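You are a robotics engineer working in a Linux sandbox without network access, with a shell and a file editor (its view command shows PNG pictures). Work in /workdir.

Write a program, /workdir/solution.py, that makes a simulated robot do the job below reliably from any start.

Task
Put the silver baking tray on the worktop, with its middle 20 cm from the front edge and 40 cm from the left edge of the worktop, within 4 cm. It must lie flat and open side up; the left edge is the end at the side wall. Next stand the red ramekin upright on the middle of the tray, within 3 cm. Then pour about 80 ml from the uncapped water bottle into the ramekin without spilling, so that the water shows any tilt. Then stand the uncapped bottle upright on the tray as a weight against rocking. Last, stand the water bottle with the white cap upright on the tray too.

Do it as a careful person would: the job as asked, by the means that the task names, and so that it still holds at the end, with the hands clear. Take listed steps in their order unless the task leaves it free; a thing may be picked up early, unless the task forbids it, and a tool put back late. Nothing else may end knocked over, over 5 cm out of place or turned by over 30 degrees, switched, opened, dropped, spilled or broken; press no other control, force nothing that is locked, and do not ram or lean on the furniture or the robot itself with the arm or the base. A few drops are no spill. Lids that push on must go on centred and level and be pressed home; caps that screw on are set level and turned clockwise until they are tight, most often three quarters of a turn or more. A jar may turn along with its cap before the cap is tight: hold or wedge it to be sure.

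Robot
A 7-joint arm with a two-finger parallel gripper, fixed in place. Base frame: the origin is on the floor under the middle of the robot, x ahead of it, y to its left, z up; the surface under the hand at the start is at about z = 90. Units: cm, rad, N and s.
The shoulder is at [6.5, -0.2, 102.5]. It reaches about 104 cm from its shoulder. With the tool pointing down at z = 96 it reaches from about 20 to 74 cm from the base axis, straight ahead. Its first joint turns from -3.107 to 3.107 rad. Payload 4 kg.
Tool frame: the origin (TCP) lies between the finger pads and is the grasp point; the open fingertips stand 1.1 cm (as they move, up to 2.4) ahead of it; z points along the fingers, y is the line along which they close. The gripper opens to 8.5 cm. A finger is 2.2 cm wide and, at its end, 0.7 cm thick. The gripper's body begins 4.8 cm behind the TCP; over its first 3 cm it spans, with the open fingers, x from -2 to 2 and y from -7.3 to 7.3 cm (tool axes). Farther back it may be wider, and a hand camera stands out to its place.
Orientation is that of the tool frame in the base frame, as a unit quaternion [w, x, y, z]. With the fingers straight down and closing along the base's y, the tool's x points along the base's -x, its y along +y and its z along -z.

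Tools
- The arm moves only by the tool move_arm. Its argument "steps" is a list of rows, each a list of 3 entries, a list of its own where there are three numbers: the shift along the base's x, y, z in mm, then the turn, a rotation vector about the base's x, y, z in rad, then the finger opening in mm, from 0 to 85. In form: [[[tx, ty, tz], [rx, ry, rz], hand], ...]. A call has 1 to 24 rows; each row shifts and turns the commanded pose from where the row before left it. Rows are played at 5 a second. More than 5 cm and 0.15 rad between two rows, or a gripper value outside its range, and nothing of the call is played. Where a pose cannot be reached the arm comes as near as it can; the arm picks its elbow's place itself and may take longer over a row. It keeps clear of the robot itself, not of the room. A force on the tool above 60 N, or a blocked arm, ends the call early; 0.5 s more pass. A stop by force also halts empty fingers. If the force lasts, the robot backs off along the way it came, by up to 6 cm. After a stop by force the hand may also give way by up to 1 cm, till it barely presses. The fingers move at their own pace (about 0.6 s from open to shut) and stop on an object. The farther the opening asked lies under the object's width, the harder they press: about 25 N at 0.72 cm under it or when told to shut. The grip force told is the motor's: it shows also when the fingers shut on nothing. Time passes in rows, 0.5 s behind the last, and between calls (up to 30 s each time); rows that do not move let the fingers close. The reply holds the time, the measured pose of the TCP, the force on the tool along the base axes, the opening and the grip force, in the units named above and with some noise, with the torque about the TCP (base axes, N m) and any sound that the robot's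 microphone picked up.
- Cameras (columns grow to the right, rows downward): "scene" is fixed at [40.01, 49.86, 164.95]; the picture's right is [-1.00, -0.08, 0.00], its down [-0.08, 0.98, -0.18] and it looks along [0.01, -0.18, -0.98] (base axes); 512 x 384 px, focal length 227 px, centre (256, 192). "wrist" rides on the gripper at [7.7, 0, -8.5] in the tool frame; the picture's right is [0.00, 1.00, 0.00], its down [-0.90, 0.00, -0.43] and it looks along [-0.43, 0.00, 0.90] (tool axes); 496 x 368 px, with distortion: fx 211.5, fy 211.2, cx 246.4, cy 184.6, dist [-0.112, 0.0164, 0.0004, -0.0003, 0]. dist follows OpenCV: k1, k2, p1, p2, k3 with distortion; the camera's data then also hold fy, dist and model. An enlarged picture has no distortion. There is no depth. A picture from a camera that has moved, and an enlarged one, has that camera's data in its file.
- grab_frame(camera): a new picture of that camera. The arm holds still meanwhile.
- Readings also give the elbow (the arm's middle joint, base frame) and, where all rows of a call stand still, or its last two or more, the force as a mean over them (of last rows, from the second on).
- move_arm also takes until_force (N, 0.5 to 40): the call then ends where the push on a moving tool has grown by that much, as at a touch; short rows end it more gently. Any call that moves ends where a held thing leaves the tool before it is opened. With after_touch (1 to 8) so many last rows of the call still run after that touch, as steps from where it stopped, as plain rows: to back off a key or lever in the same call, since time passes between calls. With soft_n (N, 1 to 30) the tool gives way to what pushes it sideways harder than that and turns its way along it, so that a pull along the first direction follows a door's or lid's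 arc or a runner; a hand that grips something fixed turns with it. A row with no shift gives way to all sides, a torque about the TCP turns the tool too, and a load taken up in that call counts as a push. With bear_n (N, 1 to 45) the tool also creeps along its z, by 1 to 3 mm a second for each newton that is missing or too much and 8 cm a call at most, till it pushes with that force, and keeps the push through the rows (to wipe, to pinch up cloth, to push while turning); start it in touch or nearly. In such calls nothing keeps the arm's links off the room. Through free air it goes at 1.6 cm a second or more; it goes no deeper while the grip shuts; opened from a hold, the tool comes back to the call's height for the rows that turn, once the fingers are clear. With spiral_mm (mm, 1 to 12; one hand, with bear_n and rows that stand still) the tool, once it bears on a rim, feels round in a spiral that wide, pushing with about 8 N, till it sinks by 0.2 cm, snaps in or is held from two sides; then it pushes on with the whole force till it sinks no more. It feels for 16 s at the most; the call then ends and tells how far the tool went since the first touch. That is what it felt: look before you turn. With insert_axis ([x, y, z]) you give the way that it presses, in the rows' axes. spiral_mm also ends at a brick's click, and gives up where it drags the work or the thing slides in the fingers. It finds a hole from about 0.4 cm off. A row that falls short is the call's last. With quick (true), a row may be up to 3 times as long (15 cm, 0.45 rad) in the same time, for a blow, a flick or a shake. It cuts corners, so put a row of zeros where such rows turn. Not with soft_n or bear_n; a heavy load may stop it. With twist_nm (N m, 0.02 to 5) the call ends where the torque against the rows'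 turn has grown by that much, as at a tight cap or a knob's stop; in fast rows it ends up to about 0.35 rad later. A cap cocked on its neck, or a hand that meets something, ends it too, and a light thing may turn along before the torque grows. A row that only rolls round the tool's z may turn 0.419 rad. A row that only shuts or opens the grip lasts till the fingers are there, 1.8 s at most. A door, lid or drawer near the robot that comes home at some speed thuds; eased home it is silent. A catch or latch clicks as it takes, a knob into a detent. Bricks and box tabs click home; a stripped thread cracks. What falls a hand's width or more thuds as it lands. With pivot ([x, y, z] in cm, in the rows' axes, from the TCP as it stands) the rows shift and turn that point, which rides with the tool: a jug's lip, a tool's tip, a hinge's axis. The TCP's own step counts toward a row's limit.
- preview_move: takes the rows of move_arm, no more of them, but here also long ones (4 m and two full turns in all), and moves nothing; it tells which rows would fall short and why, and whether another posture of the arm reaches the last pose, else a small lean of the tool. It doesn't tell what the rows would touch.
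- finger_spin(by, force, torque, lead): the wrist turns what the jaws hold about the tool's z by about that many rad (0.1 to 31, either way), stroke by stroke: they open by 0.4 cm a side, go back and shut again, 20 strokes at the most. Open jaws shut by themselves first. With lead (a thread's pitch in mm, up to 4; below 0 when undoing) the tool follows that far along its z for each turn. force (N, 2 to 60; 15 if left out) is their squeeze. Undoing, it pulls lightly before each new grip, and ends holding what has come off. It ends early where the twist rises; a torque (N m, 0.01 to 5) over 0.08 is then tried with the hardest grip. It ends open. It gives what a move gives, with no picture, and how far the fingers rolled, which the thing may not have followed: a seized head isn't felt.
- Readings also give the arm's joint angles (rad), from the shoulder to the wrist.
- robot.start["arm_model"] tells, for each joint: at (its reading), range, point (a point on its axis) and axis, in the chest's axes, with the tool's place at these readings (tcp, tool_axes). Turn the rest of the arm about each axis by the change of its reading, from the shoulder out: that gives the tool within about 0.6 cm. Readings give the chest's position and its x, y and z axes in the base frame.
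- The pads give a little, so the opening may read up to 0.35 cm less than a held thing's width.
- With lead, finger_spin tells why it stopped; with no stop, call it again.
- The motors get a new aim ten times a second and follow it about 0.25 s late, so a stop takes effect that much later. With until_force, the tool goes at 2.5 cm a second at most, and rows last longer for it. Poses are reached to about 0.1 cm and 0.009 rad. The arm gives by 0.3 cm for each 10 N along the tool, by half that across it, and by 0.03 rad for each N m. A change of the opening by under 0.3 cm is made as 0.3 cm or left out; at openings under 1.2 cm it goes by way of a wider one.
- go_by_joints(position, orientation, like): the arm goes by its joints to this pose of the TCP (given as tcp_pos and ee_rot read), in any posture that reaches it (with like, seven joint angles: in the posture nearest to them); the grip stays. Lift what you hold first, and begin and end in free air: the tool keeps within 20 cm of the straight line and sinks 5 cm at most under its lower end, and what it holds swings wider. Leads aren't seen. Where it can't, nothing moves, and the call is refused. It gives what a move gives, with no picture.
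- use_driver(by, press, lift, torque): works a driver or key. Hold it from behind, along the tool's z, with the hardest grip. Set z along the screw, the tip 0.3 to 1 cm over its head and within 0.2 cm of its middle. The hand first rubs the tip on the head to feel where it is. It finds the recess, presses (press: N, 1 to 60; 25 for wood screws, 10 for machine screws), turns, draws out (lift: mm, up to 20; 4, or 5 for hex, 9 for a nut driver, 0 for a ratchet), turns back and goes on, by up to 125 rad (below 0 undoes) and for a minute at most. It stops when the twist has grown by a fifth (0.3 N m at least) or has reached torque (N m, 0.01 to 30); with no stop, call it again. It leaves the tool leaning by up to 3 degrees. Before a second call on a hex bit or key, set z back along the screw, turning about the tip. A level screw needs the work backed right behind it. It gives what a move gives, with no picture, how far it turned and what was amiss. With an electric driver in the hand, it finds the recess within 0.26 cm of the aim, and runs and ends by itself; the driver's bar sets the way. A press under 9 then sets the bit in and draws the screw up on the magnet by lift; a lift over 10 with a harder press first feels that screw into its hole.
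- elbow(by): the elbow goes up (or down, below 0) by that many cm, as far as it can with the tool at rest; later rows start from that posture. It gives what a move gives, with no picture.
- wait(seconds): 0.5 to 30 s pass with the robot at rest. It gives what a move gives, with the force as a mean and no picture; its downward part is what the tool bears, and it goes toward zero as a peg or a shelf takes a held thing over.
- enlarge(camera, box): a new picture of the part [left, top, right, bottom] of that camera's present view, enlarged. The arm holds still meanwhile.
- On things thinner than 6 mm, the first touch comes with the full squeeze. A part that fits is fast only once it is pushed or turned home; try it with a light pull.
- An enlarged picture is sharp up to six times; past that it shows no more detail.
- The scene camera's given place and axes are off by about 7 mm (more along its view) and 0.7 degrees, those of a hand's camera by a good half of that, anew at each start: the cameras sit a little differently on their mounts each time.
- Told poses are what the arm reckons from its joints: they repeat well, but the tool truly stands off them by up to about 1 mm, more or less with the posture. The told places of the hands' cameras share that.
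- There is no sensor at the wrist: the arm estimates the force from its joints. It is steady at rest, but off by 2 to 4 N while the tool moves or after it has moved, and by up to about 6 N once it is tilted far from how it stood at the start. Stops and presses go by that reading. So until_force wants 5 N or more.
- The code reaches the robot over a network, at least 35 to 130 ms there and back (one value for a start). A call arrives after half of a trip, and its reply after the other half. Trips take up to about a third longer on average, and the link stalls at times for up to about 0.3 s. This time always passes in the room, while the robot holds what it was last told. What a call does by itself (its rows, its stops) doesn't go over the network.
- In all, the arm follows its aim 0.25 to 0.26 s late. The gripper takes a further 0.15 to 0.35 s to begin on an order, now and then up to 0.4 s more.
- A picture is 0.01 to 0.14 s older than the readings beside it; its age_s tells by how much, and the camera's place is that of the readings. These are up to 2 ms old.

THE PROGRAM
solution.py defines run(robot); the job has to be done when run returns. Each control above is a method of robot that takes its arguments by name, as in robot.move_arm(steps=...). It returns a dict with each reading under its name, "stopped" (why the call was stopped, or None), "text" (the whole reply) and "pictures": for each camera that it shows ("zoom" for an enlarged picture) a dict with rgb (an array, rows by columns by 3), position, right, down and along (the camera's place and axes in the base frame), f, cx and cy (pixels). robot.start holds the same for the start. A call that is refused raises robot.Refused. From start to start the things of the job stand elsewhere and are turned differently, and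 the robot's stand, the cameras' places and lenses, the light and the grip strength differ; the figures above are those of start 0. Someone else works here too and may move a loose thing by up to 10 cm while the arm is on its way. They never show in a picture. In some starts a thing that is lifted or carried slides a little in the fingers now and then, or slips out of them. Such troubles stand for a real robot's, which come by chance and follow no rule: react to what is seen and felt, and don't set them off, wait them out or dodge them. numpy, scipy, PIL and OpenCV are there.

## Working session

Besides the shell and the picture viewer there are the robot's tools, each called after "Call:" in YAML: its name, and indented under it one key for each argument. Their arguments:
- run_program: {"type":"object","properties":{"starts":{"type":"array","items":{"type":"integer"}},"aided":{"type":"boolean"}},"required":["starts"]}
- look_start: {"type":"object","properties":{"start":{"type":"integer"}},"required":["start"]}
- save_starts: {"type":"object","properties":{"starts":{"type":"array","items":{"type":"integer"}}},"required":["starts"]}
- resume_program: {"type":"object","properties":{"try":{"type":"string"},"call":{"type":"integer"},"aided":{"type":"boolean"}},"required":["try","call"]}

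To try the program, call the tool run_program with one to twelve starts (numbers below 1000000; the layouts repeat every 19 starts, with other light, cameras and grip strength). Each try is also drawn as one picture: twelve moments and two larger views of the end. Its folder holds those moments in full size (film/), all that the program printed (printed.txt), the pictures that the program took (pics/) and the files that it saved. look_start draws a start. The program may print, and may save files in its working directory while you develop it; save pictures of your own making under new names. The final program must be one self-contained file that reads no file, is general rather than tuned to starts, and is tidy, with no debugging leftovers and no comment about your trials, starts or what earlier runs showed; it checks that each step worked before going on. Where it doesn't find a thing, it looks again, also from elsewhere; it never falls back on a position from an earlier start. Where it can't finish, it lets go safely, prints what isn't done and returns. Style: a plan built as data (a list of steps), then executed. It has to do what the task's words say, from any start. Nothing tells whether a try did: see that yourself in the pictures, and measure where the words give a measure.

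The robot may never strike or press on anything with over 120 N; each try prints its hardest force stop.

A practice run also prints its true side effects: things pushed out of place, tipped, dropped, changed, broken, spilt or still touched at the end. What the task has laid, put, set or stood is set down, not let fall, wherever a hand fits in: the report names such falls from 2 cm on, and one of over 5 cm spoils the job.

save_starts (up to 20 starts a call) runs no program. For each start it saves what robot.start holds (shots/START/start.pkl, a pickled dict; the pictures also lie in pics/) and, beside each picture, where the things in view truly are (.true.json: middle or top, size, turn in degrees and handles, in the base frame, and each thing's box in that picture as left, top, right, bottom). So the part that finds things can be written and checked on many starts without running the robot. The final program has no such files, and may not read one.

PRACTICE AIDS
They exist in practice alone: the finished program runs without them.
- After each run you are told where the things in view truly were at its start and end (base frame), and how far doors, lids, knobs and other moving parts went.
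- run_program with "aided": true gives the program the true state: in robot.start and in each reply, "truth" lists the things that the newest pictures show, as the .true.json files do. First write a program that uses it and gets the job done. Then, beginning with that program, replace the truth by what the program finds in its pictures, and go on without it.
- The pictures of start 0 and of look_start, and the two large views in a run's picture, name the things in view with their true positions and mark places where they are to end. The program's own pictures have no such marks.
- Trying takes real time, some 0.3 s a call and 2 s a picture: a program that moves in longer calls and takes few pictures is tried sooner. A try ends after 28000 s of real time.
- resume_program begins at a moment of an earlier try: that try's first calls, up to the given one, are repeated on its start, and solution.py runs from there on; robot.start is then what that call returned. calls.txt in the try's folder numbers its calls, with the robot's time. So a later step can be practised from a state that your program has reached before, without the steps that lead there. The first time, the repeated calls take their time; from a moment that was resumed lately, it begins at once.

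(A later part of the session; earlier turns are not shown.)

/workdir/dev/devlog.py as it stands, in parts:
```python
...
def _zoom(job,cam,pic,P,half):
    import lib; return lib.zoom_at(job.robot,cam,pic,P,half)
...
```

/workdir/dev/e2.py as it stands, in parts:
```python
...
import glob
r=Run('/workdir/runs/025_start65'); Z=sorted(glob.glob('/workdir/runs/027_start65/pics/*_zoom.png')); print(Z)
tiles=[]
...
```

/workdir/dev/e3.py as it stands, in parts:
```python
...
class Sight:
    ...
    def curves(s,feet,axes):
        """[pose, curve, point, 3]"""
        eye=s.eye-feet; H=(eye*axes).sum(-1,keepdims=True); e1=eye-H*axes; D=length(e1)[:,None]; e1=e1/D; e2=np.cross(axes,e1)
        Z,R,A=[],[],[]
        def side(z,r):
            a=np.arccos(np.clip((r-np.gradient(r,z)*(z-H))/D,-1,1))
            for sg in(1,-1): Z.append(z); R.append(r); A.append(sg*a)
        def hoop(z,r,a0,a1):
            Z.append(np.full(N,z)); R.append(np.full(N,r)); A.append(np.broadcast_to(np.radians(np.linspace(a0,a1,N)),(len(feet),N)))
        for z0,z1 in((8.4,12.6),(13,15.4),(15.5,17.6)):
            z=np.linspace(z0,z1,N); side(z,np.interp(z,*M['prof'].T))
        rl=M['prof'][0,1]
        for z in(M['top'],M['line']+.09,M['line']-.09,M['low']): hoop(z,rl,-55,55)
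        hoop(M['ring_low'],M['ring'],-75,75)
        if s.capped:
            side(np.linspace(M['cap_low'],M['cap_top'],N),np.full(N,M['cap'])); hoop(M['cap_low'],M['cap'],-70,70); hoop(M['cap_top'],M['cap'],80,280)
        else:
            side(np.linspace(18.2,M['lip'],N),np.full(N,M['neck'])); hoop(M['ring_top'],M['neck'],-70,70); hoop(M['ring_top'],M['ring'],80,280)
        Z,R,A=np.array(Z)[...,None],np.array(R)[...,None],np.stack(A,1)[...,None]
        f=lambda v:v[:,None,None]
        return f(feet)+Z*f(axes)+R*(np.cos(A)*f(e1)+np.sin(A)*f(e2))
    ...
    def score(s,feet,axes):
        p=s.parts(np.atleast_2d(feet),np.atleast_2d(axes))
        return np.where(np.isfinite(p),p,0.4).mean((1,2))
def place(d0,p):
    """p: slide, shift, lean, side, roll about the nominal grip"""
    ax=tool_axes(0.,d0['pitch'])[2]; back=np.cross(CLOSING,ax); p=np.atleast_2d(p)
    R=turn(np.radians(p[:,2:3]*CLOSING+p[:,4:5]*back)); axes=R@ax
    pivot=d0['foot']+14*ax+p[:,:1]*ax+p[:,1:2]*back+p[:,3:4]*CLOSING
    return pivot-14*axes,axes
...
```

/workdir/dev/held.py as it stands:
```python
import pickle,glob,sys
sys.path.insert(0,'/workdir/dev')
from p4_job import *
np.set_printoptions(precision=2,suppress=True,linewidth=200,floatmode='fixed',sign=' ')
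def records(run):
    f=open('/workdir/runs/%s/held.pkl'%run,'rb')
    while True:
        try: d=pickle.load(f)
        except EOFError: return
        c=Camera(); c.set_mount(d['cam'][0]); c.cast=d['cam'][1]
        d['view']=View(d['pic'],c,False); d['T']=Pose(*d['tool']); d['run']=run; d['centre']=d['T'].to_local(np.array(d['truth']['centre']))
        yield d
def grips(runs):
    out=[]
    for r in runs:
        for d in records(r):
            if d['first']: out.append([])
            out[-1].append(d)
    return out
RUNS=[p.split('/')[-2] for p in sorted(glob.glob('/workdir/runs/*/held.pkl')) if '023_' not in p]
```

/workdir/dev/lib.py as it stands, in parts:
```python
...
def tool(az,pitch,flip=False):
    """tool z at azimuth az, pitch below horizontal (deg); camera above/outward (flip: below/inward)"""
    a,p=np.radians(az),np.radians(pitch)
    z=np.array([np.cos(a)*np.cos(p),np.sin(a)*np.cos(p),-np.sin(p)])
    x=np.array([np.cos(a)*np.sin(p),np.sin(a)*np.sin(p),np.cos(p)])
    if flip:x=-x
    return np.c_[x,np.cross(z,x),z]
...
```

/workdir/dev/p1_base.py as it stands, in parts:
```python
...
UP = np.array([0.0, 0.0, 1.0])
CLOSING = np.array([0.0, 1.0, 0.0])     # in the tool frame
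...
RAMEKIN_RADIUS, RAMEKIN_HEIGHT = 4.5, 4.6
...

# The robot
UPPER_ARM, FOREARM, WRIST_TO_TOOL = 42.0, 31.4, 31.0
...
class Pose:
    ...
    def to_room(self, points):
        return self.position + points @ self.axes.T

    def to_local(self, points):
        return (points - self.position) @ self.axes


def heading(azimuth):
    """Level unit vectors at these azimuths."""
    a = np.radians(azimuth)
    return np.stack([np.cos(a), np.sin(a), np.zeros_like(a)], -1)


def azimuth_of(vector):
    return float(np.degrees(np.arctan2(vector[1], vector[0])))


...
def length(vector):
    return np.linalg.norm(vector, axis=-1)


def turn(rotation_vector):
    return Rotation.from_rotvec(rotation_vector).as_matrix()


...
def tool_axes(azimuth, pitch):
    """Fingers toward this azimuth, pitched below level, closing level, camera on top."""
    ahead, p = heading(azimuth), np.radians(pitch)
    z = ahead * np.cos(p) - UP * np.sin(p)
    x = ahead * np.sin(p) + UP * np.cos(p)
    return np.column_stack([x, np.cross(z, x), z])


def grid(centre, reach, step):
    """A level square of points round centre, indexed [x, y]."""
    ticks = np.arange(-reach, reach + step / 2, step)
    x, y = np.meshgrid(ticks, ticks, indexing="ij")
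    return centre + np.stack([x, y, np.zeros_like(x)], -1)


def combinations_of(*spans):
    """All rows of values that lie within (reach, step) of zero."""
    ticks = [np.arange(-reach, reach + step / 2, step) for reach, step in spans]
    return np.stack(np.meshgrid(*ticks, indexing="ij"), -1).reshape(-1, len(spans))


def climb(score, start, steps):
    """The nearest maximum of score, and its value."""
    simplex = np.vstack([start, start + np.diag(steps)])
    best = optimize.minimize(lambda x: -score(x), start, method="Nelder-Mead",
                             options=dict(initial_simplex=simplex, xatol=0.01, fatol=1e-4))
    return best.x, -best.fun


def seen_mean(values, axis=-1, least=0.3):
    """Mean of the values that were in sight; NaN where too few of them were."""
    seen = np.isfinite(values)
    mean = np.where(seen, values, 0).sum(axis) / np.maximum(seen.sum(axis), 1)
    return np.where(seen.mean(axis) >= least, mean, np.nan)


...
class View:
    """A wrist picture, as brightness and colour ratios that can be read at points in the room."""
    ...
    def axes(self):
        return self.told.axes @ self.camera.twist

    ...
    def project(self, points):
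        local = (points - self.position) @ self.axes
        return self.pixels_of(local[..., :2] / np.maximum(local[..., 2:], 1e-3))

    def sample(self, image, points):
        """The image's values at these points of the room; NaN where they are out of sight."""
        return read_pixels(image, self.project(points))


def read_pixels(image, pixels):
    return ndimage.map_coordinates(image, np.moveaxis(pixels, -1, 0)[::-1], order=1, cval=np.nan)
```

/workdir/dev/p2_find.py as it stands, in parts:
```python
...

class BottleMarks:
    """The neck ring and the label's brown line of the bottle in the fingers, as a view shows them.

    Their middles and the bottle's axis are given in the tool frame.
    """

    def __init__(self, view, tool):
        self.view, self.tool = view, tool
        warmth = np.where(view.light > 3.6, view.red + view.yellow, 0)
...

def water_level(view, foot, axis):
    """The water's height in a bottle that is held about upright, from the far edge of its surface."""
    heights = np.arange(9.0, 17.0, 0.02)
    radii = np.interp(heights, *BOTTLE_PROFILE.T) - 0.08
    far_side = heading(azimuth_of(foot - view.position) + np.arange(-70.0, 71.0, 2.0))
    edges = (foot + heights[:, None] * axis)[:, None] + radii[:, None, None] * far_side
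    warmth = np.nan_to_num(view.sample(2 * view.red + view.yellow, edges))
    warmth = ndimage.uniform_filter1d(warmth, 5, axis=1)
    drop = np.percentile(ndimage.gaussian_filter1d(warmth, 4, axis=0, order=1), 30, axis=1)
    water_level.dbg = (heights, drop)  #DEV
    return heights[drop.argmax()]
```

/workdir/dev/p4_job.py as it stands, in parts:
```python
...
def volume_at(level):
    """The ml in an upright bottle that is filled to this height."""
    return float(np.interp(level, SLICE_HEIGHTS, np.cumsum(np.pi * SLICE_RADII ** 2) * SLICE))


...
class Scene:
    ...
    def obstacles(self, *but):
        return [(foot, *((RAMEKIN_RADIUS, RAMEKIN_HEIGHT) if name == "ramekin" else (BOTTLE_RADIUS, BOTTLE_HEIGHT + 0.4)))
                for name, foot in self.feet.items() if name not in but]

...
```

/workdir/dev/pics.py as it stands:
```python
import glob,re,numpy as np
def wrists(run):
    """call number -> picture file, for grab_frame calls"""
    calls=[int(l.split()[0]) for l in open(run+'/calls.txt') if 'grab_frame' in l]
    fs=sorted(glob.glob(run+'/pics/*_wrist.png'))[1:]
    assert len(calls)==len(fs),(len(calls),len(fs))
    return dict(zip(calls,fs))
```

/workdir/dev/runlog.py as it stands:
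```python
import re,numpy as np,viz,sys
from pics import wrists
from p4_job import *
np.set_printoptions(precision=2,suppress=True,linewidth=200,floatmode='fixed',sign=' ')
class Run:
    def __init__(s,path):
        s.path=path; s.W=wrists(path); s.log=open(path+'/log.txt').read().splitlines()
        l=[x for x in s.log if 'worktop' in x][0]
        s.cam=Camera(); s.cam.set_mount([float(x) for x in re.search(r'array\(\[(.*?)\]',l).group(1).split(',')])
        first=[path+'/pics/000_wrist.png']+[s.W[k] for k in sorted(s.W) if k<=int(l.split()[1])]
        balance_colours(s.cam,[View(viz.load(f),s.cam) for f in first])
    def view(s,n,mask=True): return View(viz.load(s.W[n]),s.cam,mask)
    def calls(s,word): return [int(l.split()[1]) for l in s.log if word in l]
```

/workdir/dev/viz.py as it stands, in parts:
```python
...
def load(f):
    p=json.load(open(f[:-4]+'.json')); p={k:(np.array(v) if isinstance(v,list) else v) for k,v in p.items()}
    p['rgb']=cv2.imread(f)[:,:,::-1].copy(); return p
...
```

```bash
cd /workdir/dev; sed -i "s/^M=dict(.*/M=dict(prof=np.array([(8.0,3.08),(13.0,3.08),(13.8,3.07),(14.6,2.88),(15.4,2.63),(16.2,2.27),(17.0,1.81),(17.7,1.32)]),/; s/^       neck=1.25,.*/       neck=1.25,ring=1.43,ring_top=18.1,ring_low=17.9,top=12.67,line=12.56,low=7.85,cap=1.62,cap_low=18.35,cap_top=19.7,lip=19.3)/; s/for z in(M\['top'\],M\['line'\]+.09/for z in(M['line']+.09/" e3.py
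cat > e5.py <<'E'
from e3 import *
import warnings,time; warnings.simplefilter('ignore')
from multiprocessing import Pool
def search(d0,p0,S,Sb):
    C=combinations_of((3,.12),(1.6,.1),(20,2.5))-[2.4,0,0]; C=np.c_[C+p0[:3],np.tile(p0[3:],(len(C),1))]
    sc=Sb.score(*place(d0,C)); fits=[]
    for k in range(8):
        c=C[sc.argmax()]; sc[(np.abs(C-c)[:,:3]<[.3,.25,4]).all(1)]=0
        p,q=climb(lambda x:S.score(*place(d0,np.r_[x,p0[3:]]))[0],c[:3],[.06,.05,1.2]); fits.append((q,*p))
    return np.array(sorted(fits,reverse=True))
def one(g):
    d0=g[0]; cap=d0['name']=='capped'; S=Sight(d0['view'],d0['T'],cap); out=[]
    C=np.pad(combinations_of((.6,.06),(.8,.05),(0,1),(.3,.06)),[(0,0),(0,1)])
    p0,q0=climb(lambda p:S.score(*place(d0,p))[0],C[S.score(*place(d0,C)).argmax()],[.05,.05,.5,.03,.5])
    f,a=place(d0,p0); off=d0['centre']-(f+9.65*a)[0]; ax=tool_axes(0.,d0['pitch'])[2]; F=np.array([ax,np.cross(CLOSING,ax),CLOSING])
    for d in g[1:]:
        if length(d['centre']-d0['centre'])<.2 and d['n']%3: continue
        S=Sight(d['view'],d['T'],cap); fits=search(d0,p0,S,Sight(d['view'],d['T'],cap,1.6))
        f,a=place(d0,np.r_[fits[0,1:],p0[3:]]); err=F@(d['centre']-off-(f+9.65*a)[0])
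        _,a=place(d0,np.r_[fits[0,1:]-[0,0,p0[2]],0,0]); tilt=np.degrees(np.arccos(min(1,(d['T'].axes@a[0])[2])))
        far=[x for x in fits if (np.abs(x[1:]-fits[0,1:])>[.4,.4,3]).any()]
        bad=length(err[:2])>.3 or abs(tilt-d['truth']['tilt'])>2
        out.append((bad,fits[0,0],fits[0,0]-(far[0][0] if far else 0),tilt-d['truth']['tilt'],'%s %s %3d %s fit %s err %s tilt %.1f/%d next %s'%(d['run'],d['name'][:3],d['n'],'BAD' if bad else '   ',fits[0]-[0,*p0[:3]],err,tilt,d['truth']['tilt'],far[0]-[0,*p0[:3]] if far else None)))
    return out
if __name__=='__main__':
    G=grips(RUNS); R=sum(Pool(2).map(one,G,1),[])
    for r in R:
        if r[0] or r[2]<.04: print(r[-1])
    A=np.array([r[:4] for r in R],float); print(len(R),'bad',A[:,0].sum(),'score',np.percentile(A[:,1],[0,5,50]),'margin',np.percentile(A[:,2],[0,5,25,50]),'tilt err',np.percentile(A[:,3],[5,25,50,75,95]))
E
time OMP_NUM_THREADS=1 python3 e5.py
```

```text
025_start59 unc  63     fit [ 0.69 -3.00 -0.30  2.36] err [ 0.08  0.25 -0.03] tilt 2.4/1 next [ 0.67 -3.36 -0.43 -1.17]
025_start59 unc  65     fit [ 0.68 -2.99 -0.30  2.40] err [ 0.07  0.23  0.03] tilt 1.7/0 next [ 0.67 -3.36 -0.42 -1.26]
025_start59 unc  67     fit [ 0.67 -2.99 -0.31  2.60] err [ 0.15  0.22 -0.01] tilt 1.8/0 next [ 0.66 -3.36 -0.42 -1.26]
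025_start59 unc  69     fit [ 0.67 -2.98 -0.31  2.58] err [ 0.15  0.22  0.01] tilt 1.8/0 next [ 0.66 -3.36 -0.42 -1.27]
025_start59 unc  71 BAD fit [ 0.70 -3.05 -0.33  2.12] err [ 0.16  0.27  0.04] tilt 1.2/0 next [ 0.62 -3.01 -0.33 -1.10]
025_start59 unc  75 BAD fit [ 0.72 -3.44 -0.50 -1.67] err [ 0.54  0.17 -0.05] tilt 2.5/0 next [ 0.68 -3.02 -0.33  2.28]
025_start59 unc  77 BAD fit [ 0.72 -3.37 -0.45 -1.15] err [ 0.49  0.15 -0.03] tilt 2.1/0 next [ 0.65 -2.93 -0.10  1.34]
025_start59 unc  79 BAD fit [ 0.71 -3.35 -0.45 -1.04] err [ 0.50  0.10  0.01] tilt 1.9/0 next [ 0.65 -3.02 -0.32  2.12]
025_start59 unc  81 BAD fit [ 0.68 -3.38 -0.41 -1.23] err [ 0.55  0.06 -0.12] tilt 1.9/0 next [ 0.61 -3.27 -1.16  7.75]
025_start59 unc  83 BAD fit [ 0.72 -3.35 -0.45 -1.05] err [ 0.49  0.09 -0.01] tilt 1.6/0 next [ 0.65 -2.99 -0.29  1.98]
025_start59 unc  85 BAD fit [ 0.72 -3.38 -0.46 -1.17] err [ 0.51  0.15  0.01] tilt 2.2/0 next [ 0.65 -2.94 -0.10  1.25]
025_start59 unc  87 BAD fit [ 0.71 -3.44 -0.50 -1.66] err [ 0.59  0.12 -0.04] tilt 2.2/0 next [ 0.68 -3.03 -0.33  2.40]
025_start59 unc  89 BAD fit [ 0.69 -3.04 -0.33  2.13] err [ 0.22  0.25 -0.02] tilt 1.0/0 next [ 0.63 -3.00 -0.32 -0.99]
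025_start59 unc  93     fit [ 0.67 -2.99 -0.31  2.57] err [ 0.11  0.27  0.05] tilt 1.6/0 next [ 0.66 -3.37 -0.42 -1.32]
025_start59 unc 137     fit [ 0.72 -0.40  0.26  1.88] err [ 0.06 -0.04 -0.07] tilt 2.2/2 next [ 0.70 -0.61 -0.06 -1.46]
025_start59 unc 141 BAD fit [ 0.69 -0.58  0.08 -1.85] err [ 0.27 -0.12  0.00] tilt 15.2/19 next [ 0.68 -0.39  0.28  2.22]
025_start59 unc 143 BAD fit [ 0.70 -0.59  0.08 -1.93] err [ 0.30 -0.13 -0.11] tilt 15.0/19 next [ 0.67 -0.38  0.28  2.30]
025_start59 unc 145     fit [ 0.73 -0.69  0.39  2.54] err [ 0.12  0.02 -0.03] tilt 19.7/20 next [ 0.73 -0.90  0.27 -1.23]
025_start59 unc 147 BAD fit [ 0.73 -0.88  0.27 -0.83] err [ 0.32 -0.14 -0.07] tilt 17.5/21 next [ 0.70 -0.66  0.46  2.80]
025_start60 unc  87     fit [ 0.76 -0.17  0.03  0.40] err [-0.07 -0.07 -0.03] tilt 44.3/44 next [ 0.74 -0.33 -0.26 -2.77]
025_start60 unc  98     fit [ 0.76 -0.17  0.03  0.39] err [-0.08  0.03 -0.02] tilt 43.1/43 next [ 0.74 -0.32 -0.27 -2.85]
025_start60 unc 107 BAD fit [ 0.65 -0.36 -0.24 -1.44] err [ 0.07  0.06 -0.04] tilt 0.4/3 next [ 0.65 -0.18  0.08  2.43]
025_start60 unc 109     fit [ 0.75 -0.22 -0.04  1.29] err [ 0.01  0.06 -0.07] tilt 42.0/42 next [ 0.71 -0.14 -0.21 -1.83]
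025_start60 unc 118 BAD fit [ 0.67 -0.48  0.04  0.82] err [ 0.19  0.07 -0.09] tilt 7.1/10 next [ 0.66 -0.27  0.32  4.36]
025_start60 unc 120     fit [ 0.71 -0.28  0.31  3.90] err [-0.03 -0.02 -0.07] tilt 33.8/34 next [ 0.71 -0.47  0.01  0.88]
025_start60 unc 122     fit [ 0.69 -0.36  0.19  3.24] err [ 0.02  0.05  0.00] tilt 62.0/61 next [ 0.68 -0.56 -0.10  0.09]
025_start60 unc 129 BAD fit [ 0.67 -0.49  0.13  0.05] err [ 0.15 -0.06 -0.05] tilt 7.1/11 next [ 0.65 -0.28  0.33  4.54]
025_start60 unc 131 BAD fit [ 0.70 -0.56  0.06  1.31] err [ 0.17  0.10 -0.03] tilt 36.5/34 next [ 0.69 -0.37  0.35  4.46]
025_start60 unc 133     fit [ 0.67 -0.41  0.26  4.22] err [-0.01  0.02 -0.07] tilt 61.4/61 next [ 0.66 -0.65 -0.05  0.71]
025_start60 unc 140 BAD fit [ 0.62 -0.92  0.20  9.37] err [ 0.17  0.52 -0.05] tilt 15.9/15 next [ 0.62 -0.98  0.48  6.26]
025_start60 unc 142 BAD fit [ 0.62 -0.65  0.63  5.45] err [-0.06 -0.10 -0.03] tilt 19.6/23 next [ 0.61 -0.90  0.21  9.54]
025_start60 unc 144 BAD fit [ 0.61 -0.67  0.66  4.96] err [-0.05 -0.21 -0.02] tilt 18.8/23 next [ 0.60 -4.70  0.40 17.43]
025_start60 unc 146 BAD fit [ 0.63 -1.00  0.54  5.57] err [ 0.32 -0.06 -0.02] tilt 19.2/23 next [ 0.62 -0.99  0.14  8.68]
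025_start60 unc 148 BAD fit [ 0.62 -0.73  0.37 11.20] err [ 0.01  0.53  0.03] tilt 25.2/23 next [ 0.62 -0.80  0.65  7.91]
025_start60 unc 150 BAD fit [ 0.67 -0.67  0.61  5.21] err [ 0.07 -0.12 -0.06] tilt 28.5/32 next [ 0.61 -0.70  0.35 11.65]
025_start60 unc 152     fit [ 0.59 -0.78  0.68  8.14] err [ 0.11 -0.04 -0.01] tilt 31.6/32 next [ 0.58 -0.69  0.25 12.72]
025_start60 unc 154 BAD fit [ 0.65 -0.68  0.29 12.44] err [-0.04  0.71  0.02] tilt 36.3/33 next [ 0.64 -0.82  0.65  7.88]
025_start65 unc  75     fit [ 0.72 -0.01 -0.02 -0.23] err [ 0.09  0.06  0.04] tilt 0.8/1 next [ 0.68 -0.14 -0.36 -3.67]
025_start68 unc  69 BAD fit [ 0.73 -0.91  0.26  0.75] err [ 0.40 -0.06  0.01] tilt 2.8/0 next [ 0.67 -0.63  0.40  4.71]
025_start68 unc  75 BAD fit [ 0.68 -0.97  0.09  0.98] err [ 0.35  0.09 -0.10] tilt 47.1/44 next [ 0.61 -0.97 -0.21  4.97]
025_start68 unc  77     fit [ 0.65 -0.63  0.39  3.53] err [ 0.03 -0.13 -0.08] tilt 66.2/66 next [ 0.65 -0.63  0.31 -0.86]
025_start68 unc  88     fit [ 0.68 -0.64  0.43  5.46] err [ 0.03 -0.04 -0.07] tilt 69.3/71 next [ 0.64 -0.67  0.32  1.04]
025_start68 unc  97 BAD fit [ 0.68 -0.98  0.17  1.58] err [ 0.37 -0.01 -0.02] tilt 41.2/39 next [ 0.62 -0.99 -0.26  5.44]
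025_start68 unc 106     fit [ 0.74 -0.66 -0.55 -4.55] err [ 0.05  0.02 -0.07] tilt 5.0/5 next [ 0.74 -0.87 -0.88 -7.88]
025_start68 unc 108     fit [ 0.75 -0.66 -0.55 -4.45] err [ 0.05  0.06 -0.02] tilt 5.0/5 next [ 0.74 -0.87 -0.89 -8.03]
025_start68 unc 180     fit [ 0.76 -0.01 -0.01  0.14] err [ 0.03  0.11 -0.02] tilt 0.4/0 next [ 0.73 -0.19 -0.30 -2.90]
025_start68 cap 208     fit [ 0.68 -3.96 -0.12  1.77] err [ 0.05  0.17  0.01] tilt 1.6/0 next [ 0.67 -4.06 -0.85  9.74]
025_start68 cap 212     fit [ 0.69 -4.04 -0.14  1.55] err [ 0.14  0.18 -0.00] tilt 1.8/1 next [ 0.66 -4.04 -0.46  5.98]
025_start68 cap 214     fit [ 0.67 -3.98 -0.08  1.60] err [ 0.07  0.09  0.04] tilt 1.5/1 next [ 0.63 -4.01 -0.46  6.25]
025_start68 cap 218     fit [ 0.69 -3.94 -0.07  1.93] err [ 0.02  0.14  0.05] tilt 2.2/1 next [ 0.66 -4.00 -0.44  6.28]
025_start68 cap 222     fit [ 0.69 -3.96  0.03  0.79] err [ 0.11 -0.03  0.06] tilt 0.7/1 next [ 0.66 -4.06 -0.78  9.27]
126 bad 26.0 score [ 0.59  0.65  0.72] margin [ 0.00  0.00  0.03  0.06] tilt err [-3.47 -0.20  0.20  0.92  2.23]
real	2m3.681s
user	3m16.551s
sys	0m41.644s
```

```bash
cd /workdir/dev; cat > e6.py <<'E'
from e3 import *
import warnings,pickle; warnings.simplefilter('ignore')
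# reference poses: best edge fit that agrees with the truth
G=grips(RUNS); REF={}
def one(g):
    d0=g[0]; cap=d0['name']=='capped'; S=Sight(d0['view'],d0['T'],cap); out={}
    C=np.pad(combinations_of((.6,.06),(.8,.05),(0,1),(.3,.06)),[(0,0),(0,1)])
    p0,q0=climb(lambda p:S.score(*place(d0,p))[0],C[S.score(*place(d0,C)).argmax()],[.05,.05,.5,.03,.5])
    f,a=place(d0,p0); off=d0['centre']-(f+9.65*a)[0]
    for d in g:
        S=Sight(d['view'],d['T'],cap)
        def sc(X):
            X=np.atleast_2d(X); P=np.c_[X,np.tile(p0[3:],(len(X),1))]; f,a=place(d0,P); e=(d['centre']-off-(f+9.65*a))[:,[0,2]]
            _,a2=place(d0,np.c_[X-[0,0,p0[2]],np.zeros((len(X),2))]); tilt=np.degrees(np.arccos(np.minimum(1,(a2@d['T'].axes.T)[:,2])))
            return S.score(f,a)-2*np.maximum(length(e)-.15,0)-.1*np.maximum(np.abs(tilt-d['truth']['tilt'])-1,0)
        ax=tool_axes(0.,d0['pitch'])[2]; dc=d['centre']-d0['centre']
        C=combinations_of((.2,.07),(.2,.07),(16,.5)); C[:,0]+=p0[0]+dc@ax+4.35*(1-np.cos(np.radians(C[:,2])))*0; 
        back=np.cross(CLOSING,ax); C[:,1]+=p0[1]+dc@back+4.35*np.radians(C[:,2]); C[:,2]+=p0[2]
        p,q=climb(lambda x:sc(x)[0],C[sc(C).argmax()],[.03,.03,.5]); out[d['run'],d['n']]=(np.r_[p,p0[3:]],p0,q)
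    return out
if __name__=='__main__':
    from multiprocessing import Pool
    for o in Pool(2).map(one,G,1): REF.update(o)
    pickle.dump(REF,open('/workdir/dev/ref.pkl','wb'))
    print(np.percentile([r[2] for r in REF.values()],[0,5,50]))
    A={True:[],False:[]}
    for g in G:
        for d in g:
            cap=d['name']=='capped'; S=Sight(d['view'],d['T'],cap); v=d['view']
            px=v.project(d['T'].to_room(S.curves(*place(g[0],REF[d['run'],d['n']][0]))))[0]
            t=np.gradient(px,axis=1); t/=length(t)[...,None]; n=np.stack([t[...,1],-t[...,0]],-1)
            A[cap].append([seen_mean(read_pixels(im,px+1.5*n)-read_pixels(im,px-1.5*n)) for im in(v.light,v.red,v.yellow)])
    for cap in A:
        a=np.array(A[cap]); print('capped',cap,len(a))
        for k in range(3): print(' ','LRY'[k],np.nanmean(a[:,k],0)*10,'\n   t',np.nanmean(a[:,k],0)/np.nanstd(a[:,k],0))
E
time OMP_NUM_THREADS=1 python3 e6.py
```

```text
[ 0.58  0.64  0.72]
capped True 35
  L [ 2.24 -2.13  1.56 -1.23 -0.05 -0.52  1.40 -2.00 -2.60  2.78  4.50 -4.13  1.70  7.13] 
   t [ 0.79 -0.60  0.57 -0.83 -0.02 -0.30  0.78 -0.93 -1.14  1.43  0.83 -0.70  0.61  2.18]
  R [-0.16  0.11 -0.07  0.12 -0.22  0.35 -0.45  0.50  0.53 -0.53 -0.56  0.60 -0.18 -0.84] 
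   t [-0.69  0.25 -0.23  0.22 -0.56  0.84 -1.47  0.63  0.79 -3.42 -0.77  1.04 -1.05 -1.61]
  Y [-0.03  0.22 -0.16  0.02 -0.45  0.67 -0.99  0.51  0.89 -0.75 -0.78  0.81 -0.21 -1.26] 
   t [-0.06  0.28 -0.27  0.02 -0.66  0.89 -2.50  0.36  0.88 -3.00 -0.71  0.91 -0.95 -1.31]
capped False 168
  L [ 4.80 -4.49  0.33  0.02 -0.16 -0.65  2.73 -1.29 -3.30  2.76  0.78 -1.83 -2.20  2.22] 
   t [ 3.01 -2.22  0.15  0.01 -0.04 -0.26  2.11 -0.45 -2.18  1.49  0.12 -0.51 -2.32  1.23]
  R [-0.27  0.12 -0.24 -0.21 -0.19  0.12 -0.64  0.59  0.84 -0.49  0.00 -0.01  0.42 -0.32] 
   t [-1.28  0.52 -0.71 -0.28 -0.41  0.17 -2.03  0.78  2.42 -2.22  0.00 -0.01  1.67 -1.16]
  Y [-0.27  0.07 -0.46 -0.57 -0.34  0.16 -1.21  0.73  1.28 -0.67 -0.03 -0.03  0.59 -0.44] 
   t [-0.52  0.16 -0.72 -0.66 -0.44  0.14 -2.90  0.56  2.27 -2.08 -0.04 -0.04  1.39 -1.06]
real	0m32.579s
user	0m55.247s
sys	0m3.131s
```

```bash
cd /workdir/dev; cat > e7.py <<'E'
import e3,os,pickle,warnings; from e3 import *
warnings.simplefilter('ignore')
from multiprocessing import Pool
OPT=dict(W=2.,sig=6,floor=.02,blur=.8,k=1.,ws=1.,ls=0,wl=1.,wr=1.,mix=.7)
for a in sys.argv[1:]: k,v=a.split('='); OPT[k]=float(v)
REF=pickle.load(open('ref.pkl','rb'))
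class S2(Sight):
    def __init__(s,view,tool,capped,blur=None):
        blur=blur or OPT['blur']; s.view,s.tool,s.capped=view,tool,capped
        warm=np.where(view.light>3.3,view.red+view.yellow,0)
        ch=np.dstack([view.light,OPT['W']*warm]).astype(np.float32)
        g=np.concatenate([ndimage.gaussian_filter(ch,(blur,blur,0),order=o) for o in((0,1,0),(1,0,0))],-1)
        en=cv2.GaussianBlur((g**2).sum(-1),(0,0),OPT['sig'])
        s.g=(g/np.sqrt(en+OPT['floor']**2)[...,None]).astype(np.float32); s.eye=tool.to_local(view.position)
        ls=OPT['ls']
        s.sign=np.array([ls,-ls,0,0,0,0,1,-1,-1,1]+([1,-1,1,1] if capped else [0,0,-1,1]))[:,None]
        s.w=np.array([1,1,1,1,1,1,OPT['wl'],OPT['wl'],OPT['wl'],OPT['wr'],1,1,OPT['wr'],1.])[:,None]; s.w=s.w/s.w.mean()
    def parts(s,feet,axes):
        px=s.view.project(s.tool.to_room(s.curves(feet,axes))).astype(np.float32)
        t=np.gradient(px,axis=2); t/=length(t)[...,None]+1e-6
        g=cv2.remap(s.g,px.reshape(len(feet),-1,2),None,cv2.INTER_LINEAR,borderValue=(np.nan,)*4).reshape(*px.shape[:-1],4)
        e=g[...,:2]*t[...,1:]-g[...,2:]*t[...,:1]
        e=(e[:,:,:-2]+e[:,:,1:-1]+e[:,:,2:])/3
        m=OPT['mix']
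        return np.tanh(OPT['k']*np.where(s.sign,s.sign*(m*e[...,0]-np.sqrt(1-m*m)*e[...,1]),length(e)))
    def score(s,feet,axes):
        p=s.parts(np.atleast_2d(feet),np.atleast_2d(axes))
        return (s.w*np.where(np.isfinite(p),p,0.3)).mean((1,2))
def one(g):
    d0=g[0]; cap=d0['name']=='capped'; out=[]; S=S2(d0['view'],d0['T'],cap); r0=REF[d0['run'],d0['n']][0]
    p0,_=climb(lambda p:S.score(*place(d0,p))[0],r0,[.03,.03,.5,.03,.5])
    for d in g[1:]:
        if length(d['centre']-d0['centre'])<.2 and d['n']%4: continue
        ref=REF[d['run'],d['n']][0][:3]-r0[:3]+p0[:3]; S=S2(d['view'],d['T'],cap)
        C=combinations_of((.6,.075),(.8,.08),(10,1.25))+ref+np.random.default_rng(d['n']).uniform(-1,1,3)*[.04,.04,.6]; C=np.c_[C,np.tile(p0[3:],(len(C),1))]
        sc=S.score(*place(d0,C)); fits=[]
        for k in range(4):
            c=C[sc.argmax()]; sc[(np.abs(C-c)[:,:3]<[.2,.2,2.6]).all(1)]=-1
            p,q=climb(lambda x:S.score(*place(d0,np.r_[x,p0[3:]]))[0],c[:3],[.04,.04,.7]); fits.append((q,*(p-ref)))
        fits=np.array(sorted(fits,reverse=True)); far=[x for x in fits if (np.abs(x[1:]-fits[0,1:])>[.3,.3,2.5]).any()]
        out.append((*fits[0],fits[0,0]-(far[0][0] if far else fits[0,0]-.1),'%s %s %d'%(d['run'],d['name'][:3],d['n'])))
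    return out
if __name__=='__main__':
    R=sum(Pool(2).map(one,grips(RUNS),1),[]); A=np.array([r[:5] for r in R]); bad=(np.abs(A[:,1:4])>[.3,.3,2.2]).any(1)
    print(sys.argv[1:],len(R),'bad',bad.sum(),'score',np.percentile(A[:,0],[0,5,50]),'margin',np.percentile(A[:,4],[5,25,50]),'lean',np.percentile(A[:,3],[0,5,50,95,100]))
    if os.environ.get('V'):
        for r,b in zip(R,bad):
            if b: print(r[-1],np.array(r[:5]))
E
export OMP_NUM_THREADS=1; time V=1 python3 e7.py; for o in ls=1 W=1 W=3 blur=1.1 blur=0.6 wl=2 wr=2 k=0.6 sig=12; do python3 e7.py $o; done
```

```text
[] 106 bad 4 score [ 0.51  0.55  0.67] margin [ 0.03  0.07  0.10] lean [-4.00 -0.72  0.01  1.26  4.94]
025_start60 unc 107 [ 0.66  0.24  0.43  4.94  0.06]
025_start60 unc 140 [ 0.55  0.16  0.16  2.22  0.03]
025_start60 unc 146 [ 0.55 -0.23 -0.06 -3.55  0.01]
025_start68 unc 75 [ 0.57 -0.35 -0.07 -4.00  0.00]
['ls=1'] 106 bad 17 score [ 0.43  0.47  0.60] margin [ 0.01  0.04  0.09] lean [-7.24 -2.58 -0.17  4.66  5.88]
['W=1'] 106 bad 5 score [ 0.49  0.53  0.64] margin [ 0.01  0.06  0.09] lean [-3.98 -0.87  0.02  1.13  4.97]
['W=3'] 106 bad 4 score [ 0.51  0.55  0.67] margin [ 0.04  0.07  0.10] lean [-2.45 -0.71  0.01  1.32  5.03]
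['blur=1.1'] 106 bad 2 score [ 0.50  0.56  0.66] margin [ 0.03  0.06  0.09] lean [-3.71 -0.66  0.02  1.33  4.99]
['blur=0.6'] 106 bad 3 score [ 0.51  0.55  0.67] margin [ 0.03  0.07  0.10] lean [-3.47 -0.72  0.01  1.23  4.88]
['wl=2'] 106 bad 2 score [ 0.49  0.53  0.66] margin [ 0.04  0.07  0.12] lean [-3.38 -0.72  0.04  1.05  4.79]
['wr=2'] 106 bad 4 score [ 0.49  0.56  0.69] margin [ 0.02  0.05  0.09] lean [-4.21 -0.79 -0.01  0.97  5.02]
['k=0.6'] 106 bad 4 score [ 0.38  0.39  0.49] margin [ 0.01  0.06  0.08] lean [-3.74 -0.92  0.04  1.19  5.13]
['sig=12'] 106 bad 2 score [ 0.53  0.57  0.69] margin [ 0.03  0.07  0.11] lean [-3.51 -0.69 -0.01  1.40  4.79]
real	0m37.189s
user	1m2.521s
sys	0m6.084s
```

```bash
cd /workdir/dev
cp p1_base.py old_p1.py; cp p2_find.py old_p2.py; cp p4_job.py old_p4.py
python3 - <<'E'
p='p1_base.py'; s=open(p).read()
a=s.index('RAMEKIN_RADIUS, RAMEKIN_HEIGHT'); b=s.index('# The robot')
s=s[:a]+'''RAMEKIN_RADIUS, RAMEKIN_HEIGHT, RAMEKIN_BORE = 4.5, 4.6, 3.83
BOTTLE_RADIUS, BOTTLE_HEIGHT, BOTTLE_WALL = 3.15, 19.3, 0.1
BOTTLE_PROFILE = np.array([(0.0, 2.6), (0.8, 3.08), (13.8, 3.08), (14.6, 2.88), (15.4, 2.63), (16.2, 2.27),
                           (17.0, 1.81), (17.7, 1.32), (18.1, 1.25), (19.3, 1.25)])     # (height, radius)

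'''+s[b:]
open(p,'w').write(s)
p='p2_find.py'; s=open(p).read()
a=s.index('class BottleMarks'); b=s.index('def water_level')
s=s[:a]+'''def bottle_edges(capped):
    """The curves that show on a bottle from close by, as arrays indexed [curve, point].

    They hold: height, radius, the wall's slope, the side (for outlines), the angle from the camera (for hoops),
    the sign of the step in paleness (0 if it has none) and the weight.
    """
    def outline(low, high, radius=None, sign=0):
        heights = np.linspace(low, high, 12)
        radii = np.full(12, radius) if radius else np.interp(heights, *BOTTLE_PROFILE.T)
        return [(heights, radii, np.gradient(radii, heights), side, 0, side * sign, 1) for side in (1, -1)]

    def hoop(height, radius, first, last, sign, weight=1):
        return [(height, radius, 0, 0, np.radians(np.linspace(first, last, 12)), sign, weight)]

    body = outline(8.4, 12.6) + outline(13.0, 15.4) + outline(15.5, 17.6)
    label = [hoop(height, 3.08, -55, 55, sign, 2)[0] for height, sign in ((12.65, 1), (12.47, -1), (7.85, -1))]
    ring = hoop(17.9, 1.43, -75, 75, 1)
    cap = outline(18.35, 19.7, 1.62, 1) + hoop(18.35, 1.62, -70, 70, 1) + hoop(19.7, 1.62, 80, 280, 1)
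    neck = outline(18.2, 19.3) + hoop(18.1, 1.25, -70, 70, -1) + hoop(18.1, 1.43, 80, 280, 1)
    curves = body + label + ring + (cap if capped else neck)
    return np.array([np.broadcast_arrays(*curve) for curve in curves]).swapaxes(0, 1)


def displace(foot, axis, slips):
    """A bottle's foot and axis after slips, all in the tool frame.

    A slip is its shoulder's shift along the axis, toward the wrist and along the closing, then its lean and roll.
    """
    back = np.cross(CLOSING, axis)
    axes = turn(np.radians(slips[..., 3:] @ np.array([CLOSING, back]))) @ axis
    return foot + 14 * (axis - axes) + slips[..., :3] @ np.array([axis, back, CLOSING]), axes


class BottleSight:
    """Fits a bottle before or between the fingers to the edges in a view. Places are in the tool frame."""

    def __init__(self, view, tool, capped):
        self.view, self.tool, self.edges = view, tool, bottle_edges(capped)
        channels = np.dstack([view.light, 2.5 * np.where(view.light > 3.3, view.red + view.yellow, 0)])
        self.sharp, self.soft = (self.gradients(channels, blur) for blur in (1.0, 1.7))

    @staticmethod
    def gradients(channels, blur):
        """Slopes to the right and downward, scaled by the contrast nearby."""
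        slopes = np.dstack([ndimage.gaussian_filter(channels, (blur, blur, 0), order) for order in ((0, 1, 0), (1, 0, 0))])
        contrast = np.sqrt(cv2.GaussianBlur((slopes ** 2).sum(-1), (0, 0), 12) + 0.02 ** 2)
        return (slopes / contrast[..., None]).astype(np.float32)

    def match(self, gradients, feet, axes):
        heights, radii, slopes, sides, angles, signs, weights = self.edges[..., None]
        feet, axes = feet.reshape(-1, 1, 1, 3), axes.reshape(-1, 1, 1, 3)
        eye = self.tool.to_local(self.view.position) - feet
        rise = (eye * axes).sum(-1, keepdims=True)
        distance = length(eye - rise * axes)[..., None]
        toward = (eye - rise * axes) / distance
        angles = angles + sides * np.arccos(np.clip((radii - slopes * (heights - rise)) / distance, -1, 1))
        points = feet + heights * axes + radii * (np.cos(angles) * toward + np.sin(angles) * np.cross(axes, toward))
        pixels = self.view.project(self.tool.to_room(points)).astype(np.float32)
        run = np.gradient(pixels, axis=2)
        run /= length(run)[..., None] + 1e-6
        seen = cv2.remap(gradients, pixels.reshape(len(feet), -1, 2), None, cv2.INTER_LINEAR, borderValue=[np.nan] * 4)
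        seen = seen.reshape(*pixels.shape[:-1], 4)
        across = seen[..., :2] * run[..., 1:] - seen[..., 2:] * run[..., :1]
        across = (across[:, :, :-2] + across[:, :, 1:-1] + across[:, :, 2:]) / 3
        signs, weights = signs[:, 0], weights[:, 0]
        strength = np.tanh(np.where(signs, signs * (across @ [0.7, -0.7]), length(across)))
        return (weights * np.nan_to_num(strength, nan=0.3)).mean((1, 2)) / weights.mean()

    def fit(self, foot, axis, guesses, free):
        """The slip near these guesses that fits best, varied in its free entries only; None if none fits."""
        def score(values):
            slip = np.zeros(5)
            slip[free] = values
            return self.match(self.sharp, *displace(foot, axis, slip))[0]

        scores = np.concatenate([self.match(self.soft, *displace(foot, axis, part))
                                 for part in np.array_split(guesses, len(guesses) // 2000 + 1)])
        fits, steps = [], np.array([0.05, 0.05, 0.05, 1.0, 0.5])
        for _ in range(8):
            guess = guesses[scores.argmax()]
            scores[(np.abs(guesses - guess) < 4 * steps).all(1)] = -1
            fits.append(climb(score, guess[free], steps[free]))
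        slip = np.zeros(5)
        slip[free], quality = max(fits, key=lambda fit: fit[1])
        self.dbg = quality  #DEV
        return slip if quality > 0.45 else None

    def place(self, foot, axis):
        """Just where a bottle shows that stands about here, as foot and axis; or None."""
        guesses = np.pad(combinations_of((0.7, 0.1), (1.0, 0.1), (0.5, 0.1)), [(0, 0), (0, 2)])
        slip = self.fit(foot, axis, guesses, [0, 1, 2, 3, 4])
        return None if slip is None else displace(foot, axis, slip)

    def slip(self, foot, axis):
        """How the bottle has slid and turned between the fingers since it showed here, or None."""
        guesses = combinations_of((3.0, 0.12), (2.0, 0.1), (0, 1), (20.0, 2.5), (0, 1)) - [2.64, 0, 0, 0, 0]
        feet, axes = displace(foot, axis, guesses)
        return self.fit(foot, axis, guesses[np.abs(np.cross(feet, axes) @ CLOSING) < 2.4], [0, 1, 3])


def ramekin_water(view, foot):
    """The ml in the ramekin, from the waterline on its wall at both sides of the pouring bottle; or None."""
    sides = np.arange(50.0, 120.0, 1.5)
    arc = heading(azimuth_of(np.cross(UP, view.axes[:, 0])) + np.r_[sides, -sides])
    redness = np.clip(view.red - view.yellow, 0, 0.8)

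    def rim_match(feet):
        on, within, beyond = (view.sample(redness, (feet + UP * RAMEKIN_HEIGHT)[..., None, :] + (RAMEKIN_RADIUS + out) * arc)
                              for out in (-0.1, -0.45, 0.3))
        return np.nan_to_num(seen_mean(on - np.maximum(within, beyond)))

    guesses = grid(foot, 0.6, 0.1).reshape(-1, 3)
    foot, quality = climb(rim_match, guesses[rim_match(guesses).argmax()], [0.05] * 3)
    heights = np.arange(0.6, 4.0, 0.02)
    warmth = view.sample(2 * view.red + view.yellow, foot + heights[:, None, None] * UP + RAMEKIN_BORE * arc)
    steps = seen_mean(np.clip(ndimage.gaussian_filter1d(warmth, 6, axis=0, order=1) * 15, -0.1, 0.3), least=0.2)
    best = np.nan_to_num(steps).argmax()
    ramekin_water.dbg = (quality, heights[best], steps[best], *foot)  #DEV
    if quality < 0.25:
        return None
    return np.pi * RAMEKIN_BORE ** 2 * (heights[best] - 0.8) if steps[best] > 0.08 else 0.0


'''+s[b:]
s=s.replace("radii = np.interp(heights, *BOTTLE_PROFILE.T) - 0.08","radii = np.interp(heights, *BOTTLE_PROFILE.T) - BOTTLE_WALL")
open(p,'w').write(s)
E
cat > e8.py <<'E'
from held import *
import warnings,time,e3; warnings.simplefilter('ignore')
from multiprocessing import Pool
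def one(g):
    d0=g[0]; cap=d0['name']=='capped'; ax=tool_axes(0.,15.)[2]; S=BottleSight(d0['view'],d0['T'],cap); seen=S.place(d0['foot'],ax); out=[]
    F=np.array([ax,np.cross(CLOSING,ax),CLOSING]); off=d0['centre']-d0['foot']-9.65*ax
    lv=water_level(d0['view'],d0['T'].to_room(seen[0]),d0['T'].axes@seen[1])
    print(d0['run'],d0['name'],'pin %.2f'%S.dbg,F@(seen[0]+9.65*seen[1]-d0['centre']),np.degrees(F@seen[1])[1:],'level %.2f %.0f'%(lv,volume_at(lv)))
    for d in g[1:]:
        if length(d['centre']-d0['centre'])<.2 and d['n']%4: continue
        t=time.time(); S=BottleSight(d['view'],d['T'],cap); s=S.slip(*seen); t=time.time()-t
        if s is None: out.append((S.dbg,9,9,9,t,'%s %d LOST'%(d['run'],d['n']))); continue
        f,a=displace(d0['foot'],ax,s); err=F@(d['centre']-off-f-9.65*a); tilt=np.degrees(np.arccos(min(1,(d['T'].axes@a)[2])))
        out.append((S.dbg,*err[:2],tilt-d['truth']['tilt'],t,'%s %s %d %s'%(d['run'],d['name'][:3],d['n'],s[[0,1,3]])))
    return out
if __name__=='__main__':
    R=sum(Pool(2).map(one,grips(sys.argv[1:] or RUNS),1),[]); A=np.array([r[:5] for r in R]); bad=(np.abs(A[:,1:4])>[.3,.3,2]).any(1)
    print(len(R),'bad',bad.sum(),'score',np.percentile(A[:,0],[0,5,50]),'tilt',np.percentile(A[:,3],[0,5,50,95,100]),'time',A[:,4].mean())
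    for r,b in zip(R,bad):
        if b: print(r[-1],np.array(r[:4]))
E
time OMP_NUM_THREADS=1 python3 e8.py
cat > w3.py <<'E'
from runlog import *
import glob
r=Run('/workdir/runs/025_start65')
for f,t in zip(sorted(glob.glob('/workdir/runs/026_start65/pics/*_zoom.png')),(72,74,76,78,79,80,81)):
    for g in (f,f.replace(f[-12:-9],'%03d'%(int(f[-12:-9])-1)).replace('zoom','wrist')):
        v=View(viz.load(g),r.cam,False); print(t,ramekin_water(v,np.array([23.7,42.9,90.4])),np.array(ramekin_water.dbg))
E
python3 w3.py
```

```text
024_start58 capped pin 0.70 [-0.01 -0.18 -0.09] [ 0.40 -0.02] level 14.54 398
025_start59 uncapped pin 0.77 [ 0.12 -0.42 -0.09] [ 0.03  0.01] level 14.60 400
025_start65 uncapped pin 0.73 [ 0.30 -0.26  0.31] [-0.17 -0.48] level 14.58 399
025_start65 capped pin 0.70 [ 0.24 -0.17  0.30] [ 0.33 -0.33] level 16.00 428
025_start66 uncapped pin 0.78 [-0.24 -0.12 -0.07] [-0.03  0.00] level 14.62 400
025_start66 capped pin 0.65 [-0.17 -0.12 -0.02] [ 0.26 -0.32] level 14.48 397
025_start67 uncapped pin 0.74 [ 0.09 -0.13 -0.01] [ 0.23 -0.17] level 14.58 399
025_start68 uncapped pin 0.83 [-0.05 -0.17  0.03] [ 0.17  0.01] level 14.64 401
024_start58 uncapped pin 0.81 [-0.17 -0.20 -0.05] [ 0.56 -0.20] level 14.62 400
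025_start59 uncapped pin 0.76 [ 0.14 -0.43 -0.10] [ 0.27  0.01] level 14.62 400
025_start60 uncapped pin 0.80 [-0.19 -0.08 -0.08] [ 0.35 -0.06] level 14.62 400
025_start68 uncapped pin 0.83 [-0.08 -0.08 -0.01] [ 0.23 -0.24] level 12.74 349
025_start68 capped pin 0.70 [-0.09 -0.17  0.05] [ 0.17  0.14] level 14.50 397
106 bad 1 score [ 0.50  0.53  0.67] tilt [-4.50 -0.56  0.22  0.89  1.20] time 2.516080433467649
025_start60 unc 146 [-1.03  0.59  4.85] [ 0.53  0.35 -0.17 -4.50]
72 0.0 [  0.80   0.80   0.03  23.71  43.09  90.31]
72 0.0 [  0.64   0.78   0.01  23.73  43.07  90.29]
74 0.0 [  0.80   1.02   0.07  23.71  43.06  90.32]
74 0.0 [  0.64   0.98   0.04  23.71  43.04  90.28]
76 30.415247594320626 [  0.80   1.46   0.12  23.70  43.10  90.38]
76 0.0 [  0.67   1.46   0.07  23.73  43.04  90.30]
78 47.9270568152931 [  0.80   1.84   0.16  23.71  43.09  90.35]
78 54.378776001967175 [  0.68   1.98   0.08  23.75  43.01  90.26]
79 70.96891105341479 [  0.80   2.34   0.17  23.71  43.10  90.37]
79 72.81225939246451 [  0.66   2.38   0.10  23.75  43.03  90.30]
80 84.79402359628779 [  0.80   2.64   0.17  23.75  43.04  90.33]
80 88.48072027438725 [  0.67   2.72   0.11  23.74  43.08  90.28]
81 98.6191361391608 [  0.80   2.94   0.21  23.69  43.13  90.38]
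81 98.6191361391608 [  0.67   2.94   0.11  23.75  43.00  90.23]
real	2m28.430s
user	4m23.733s
sys	0m15.136s
```

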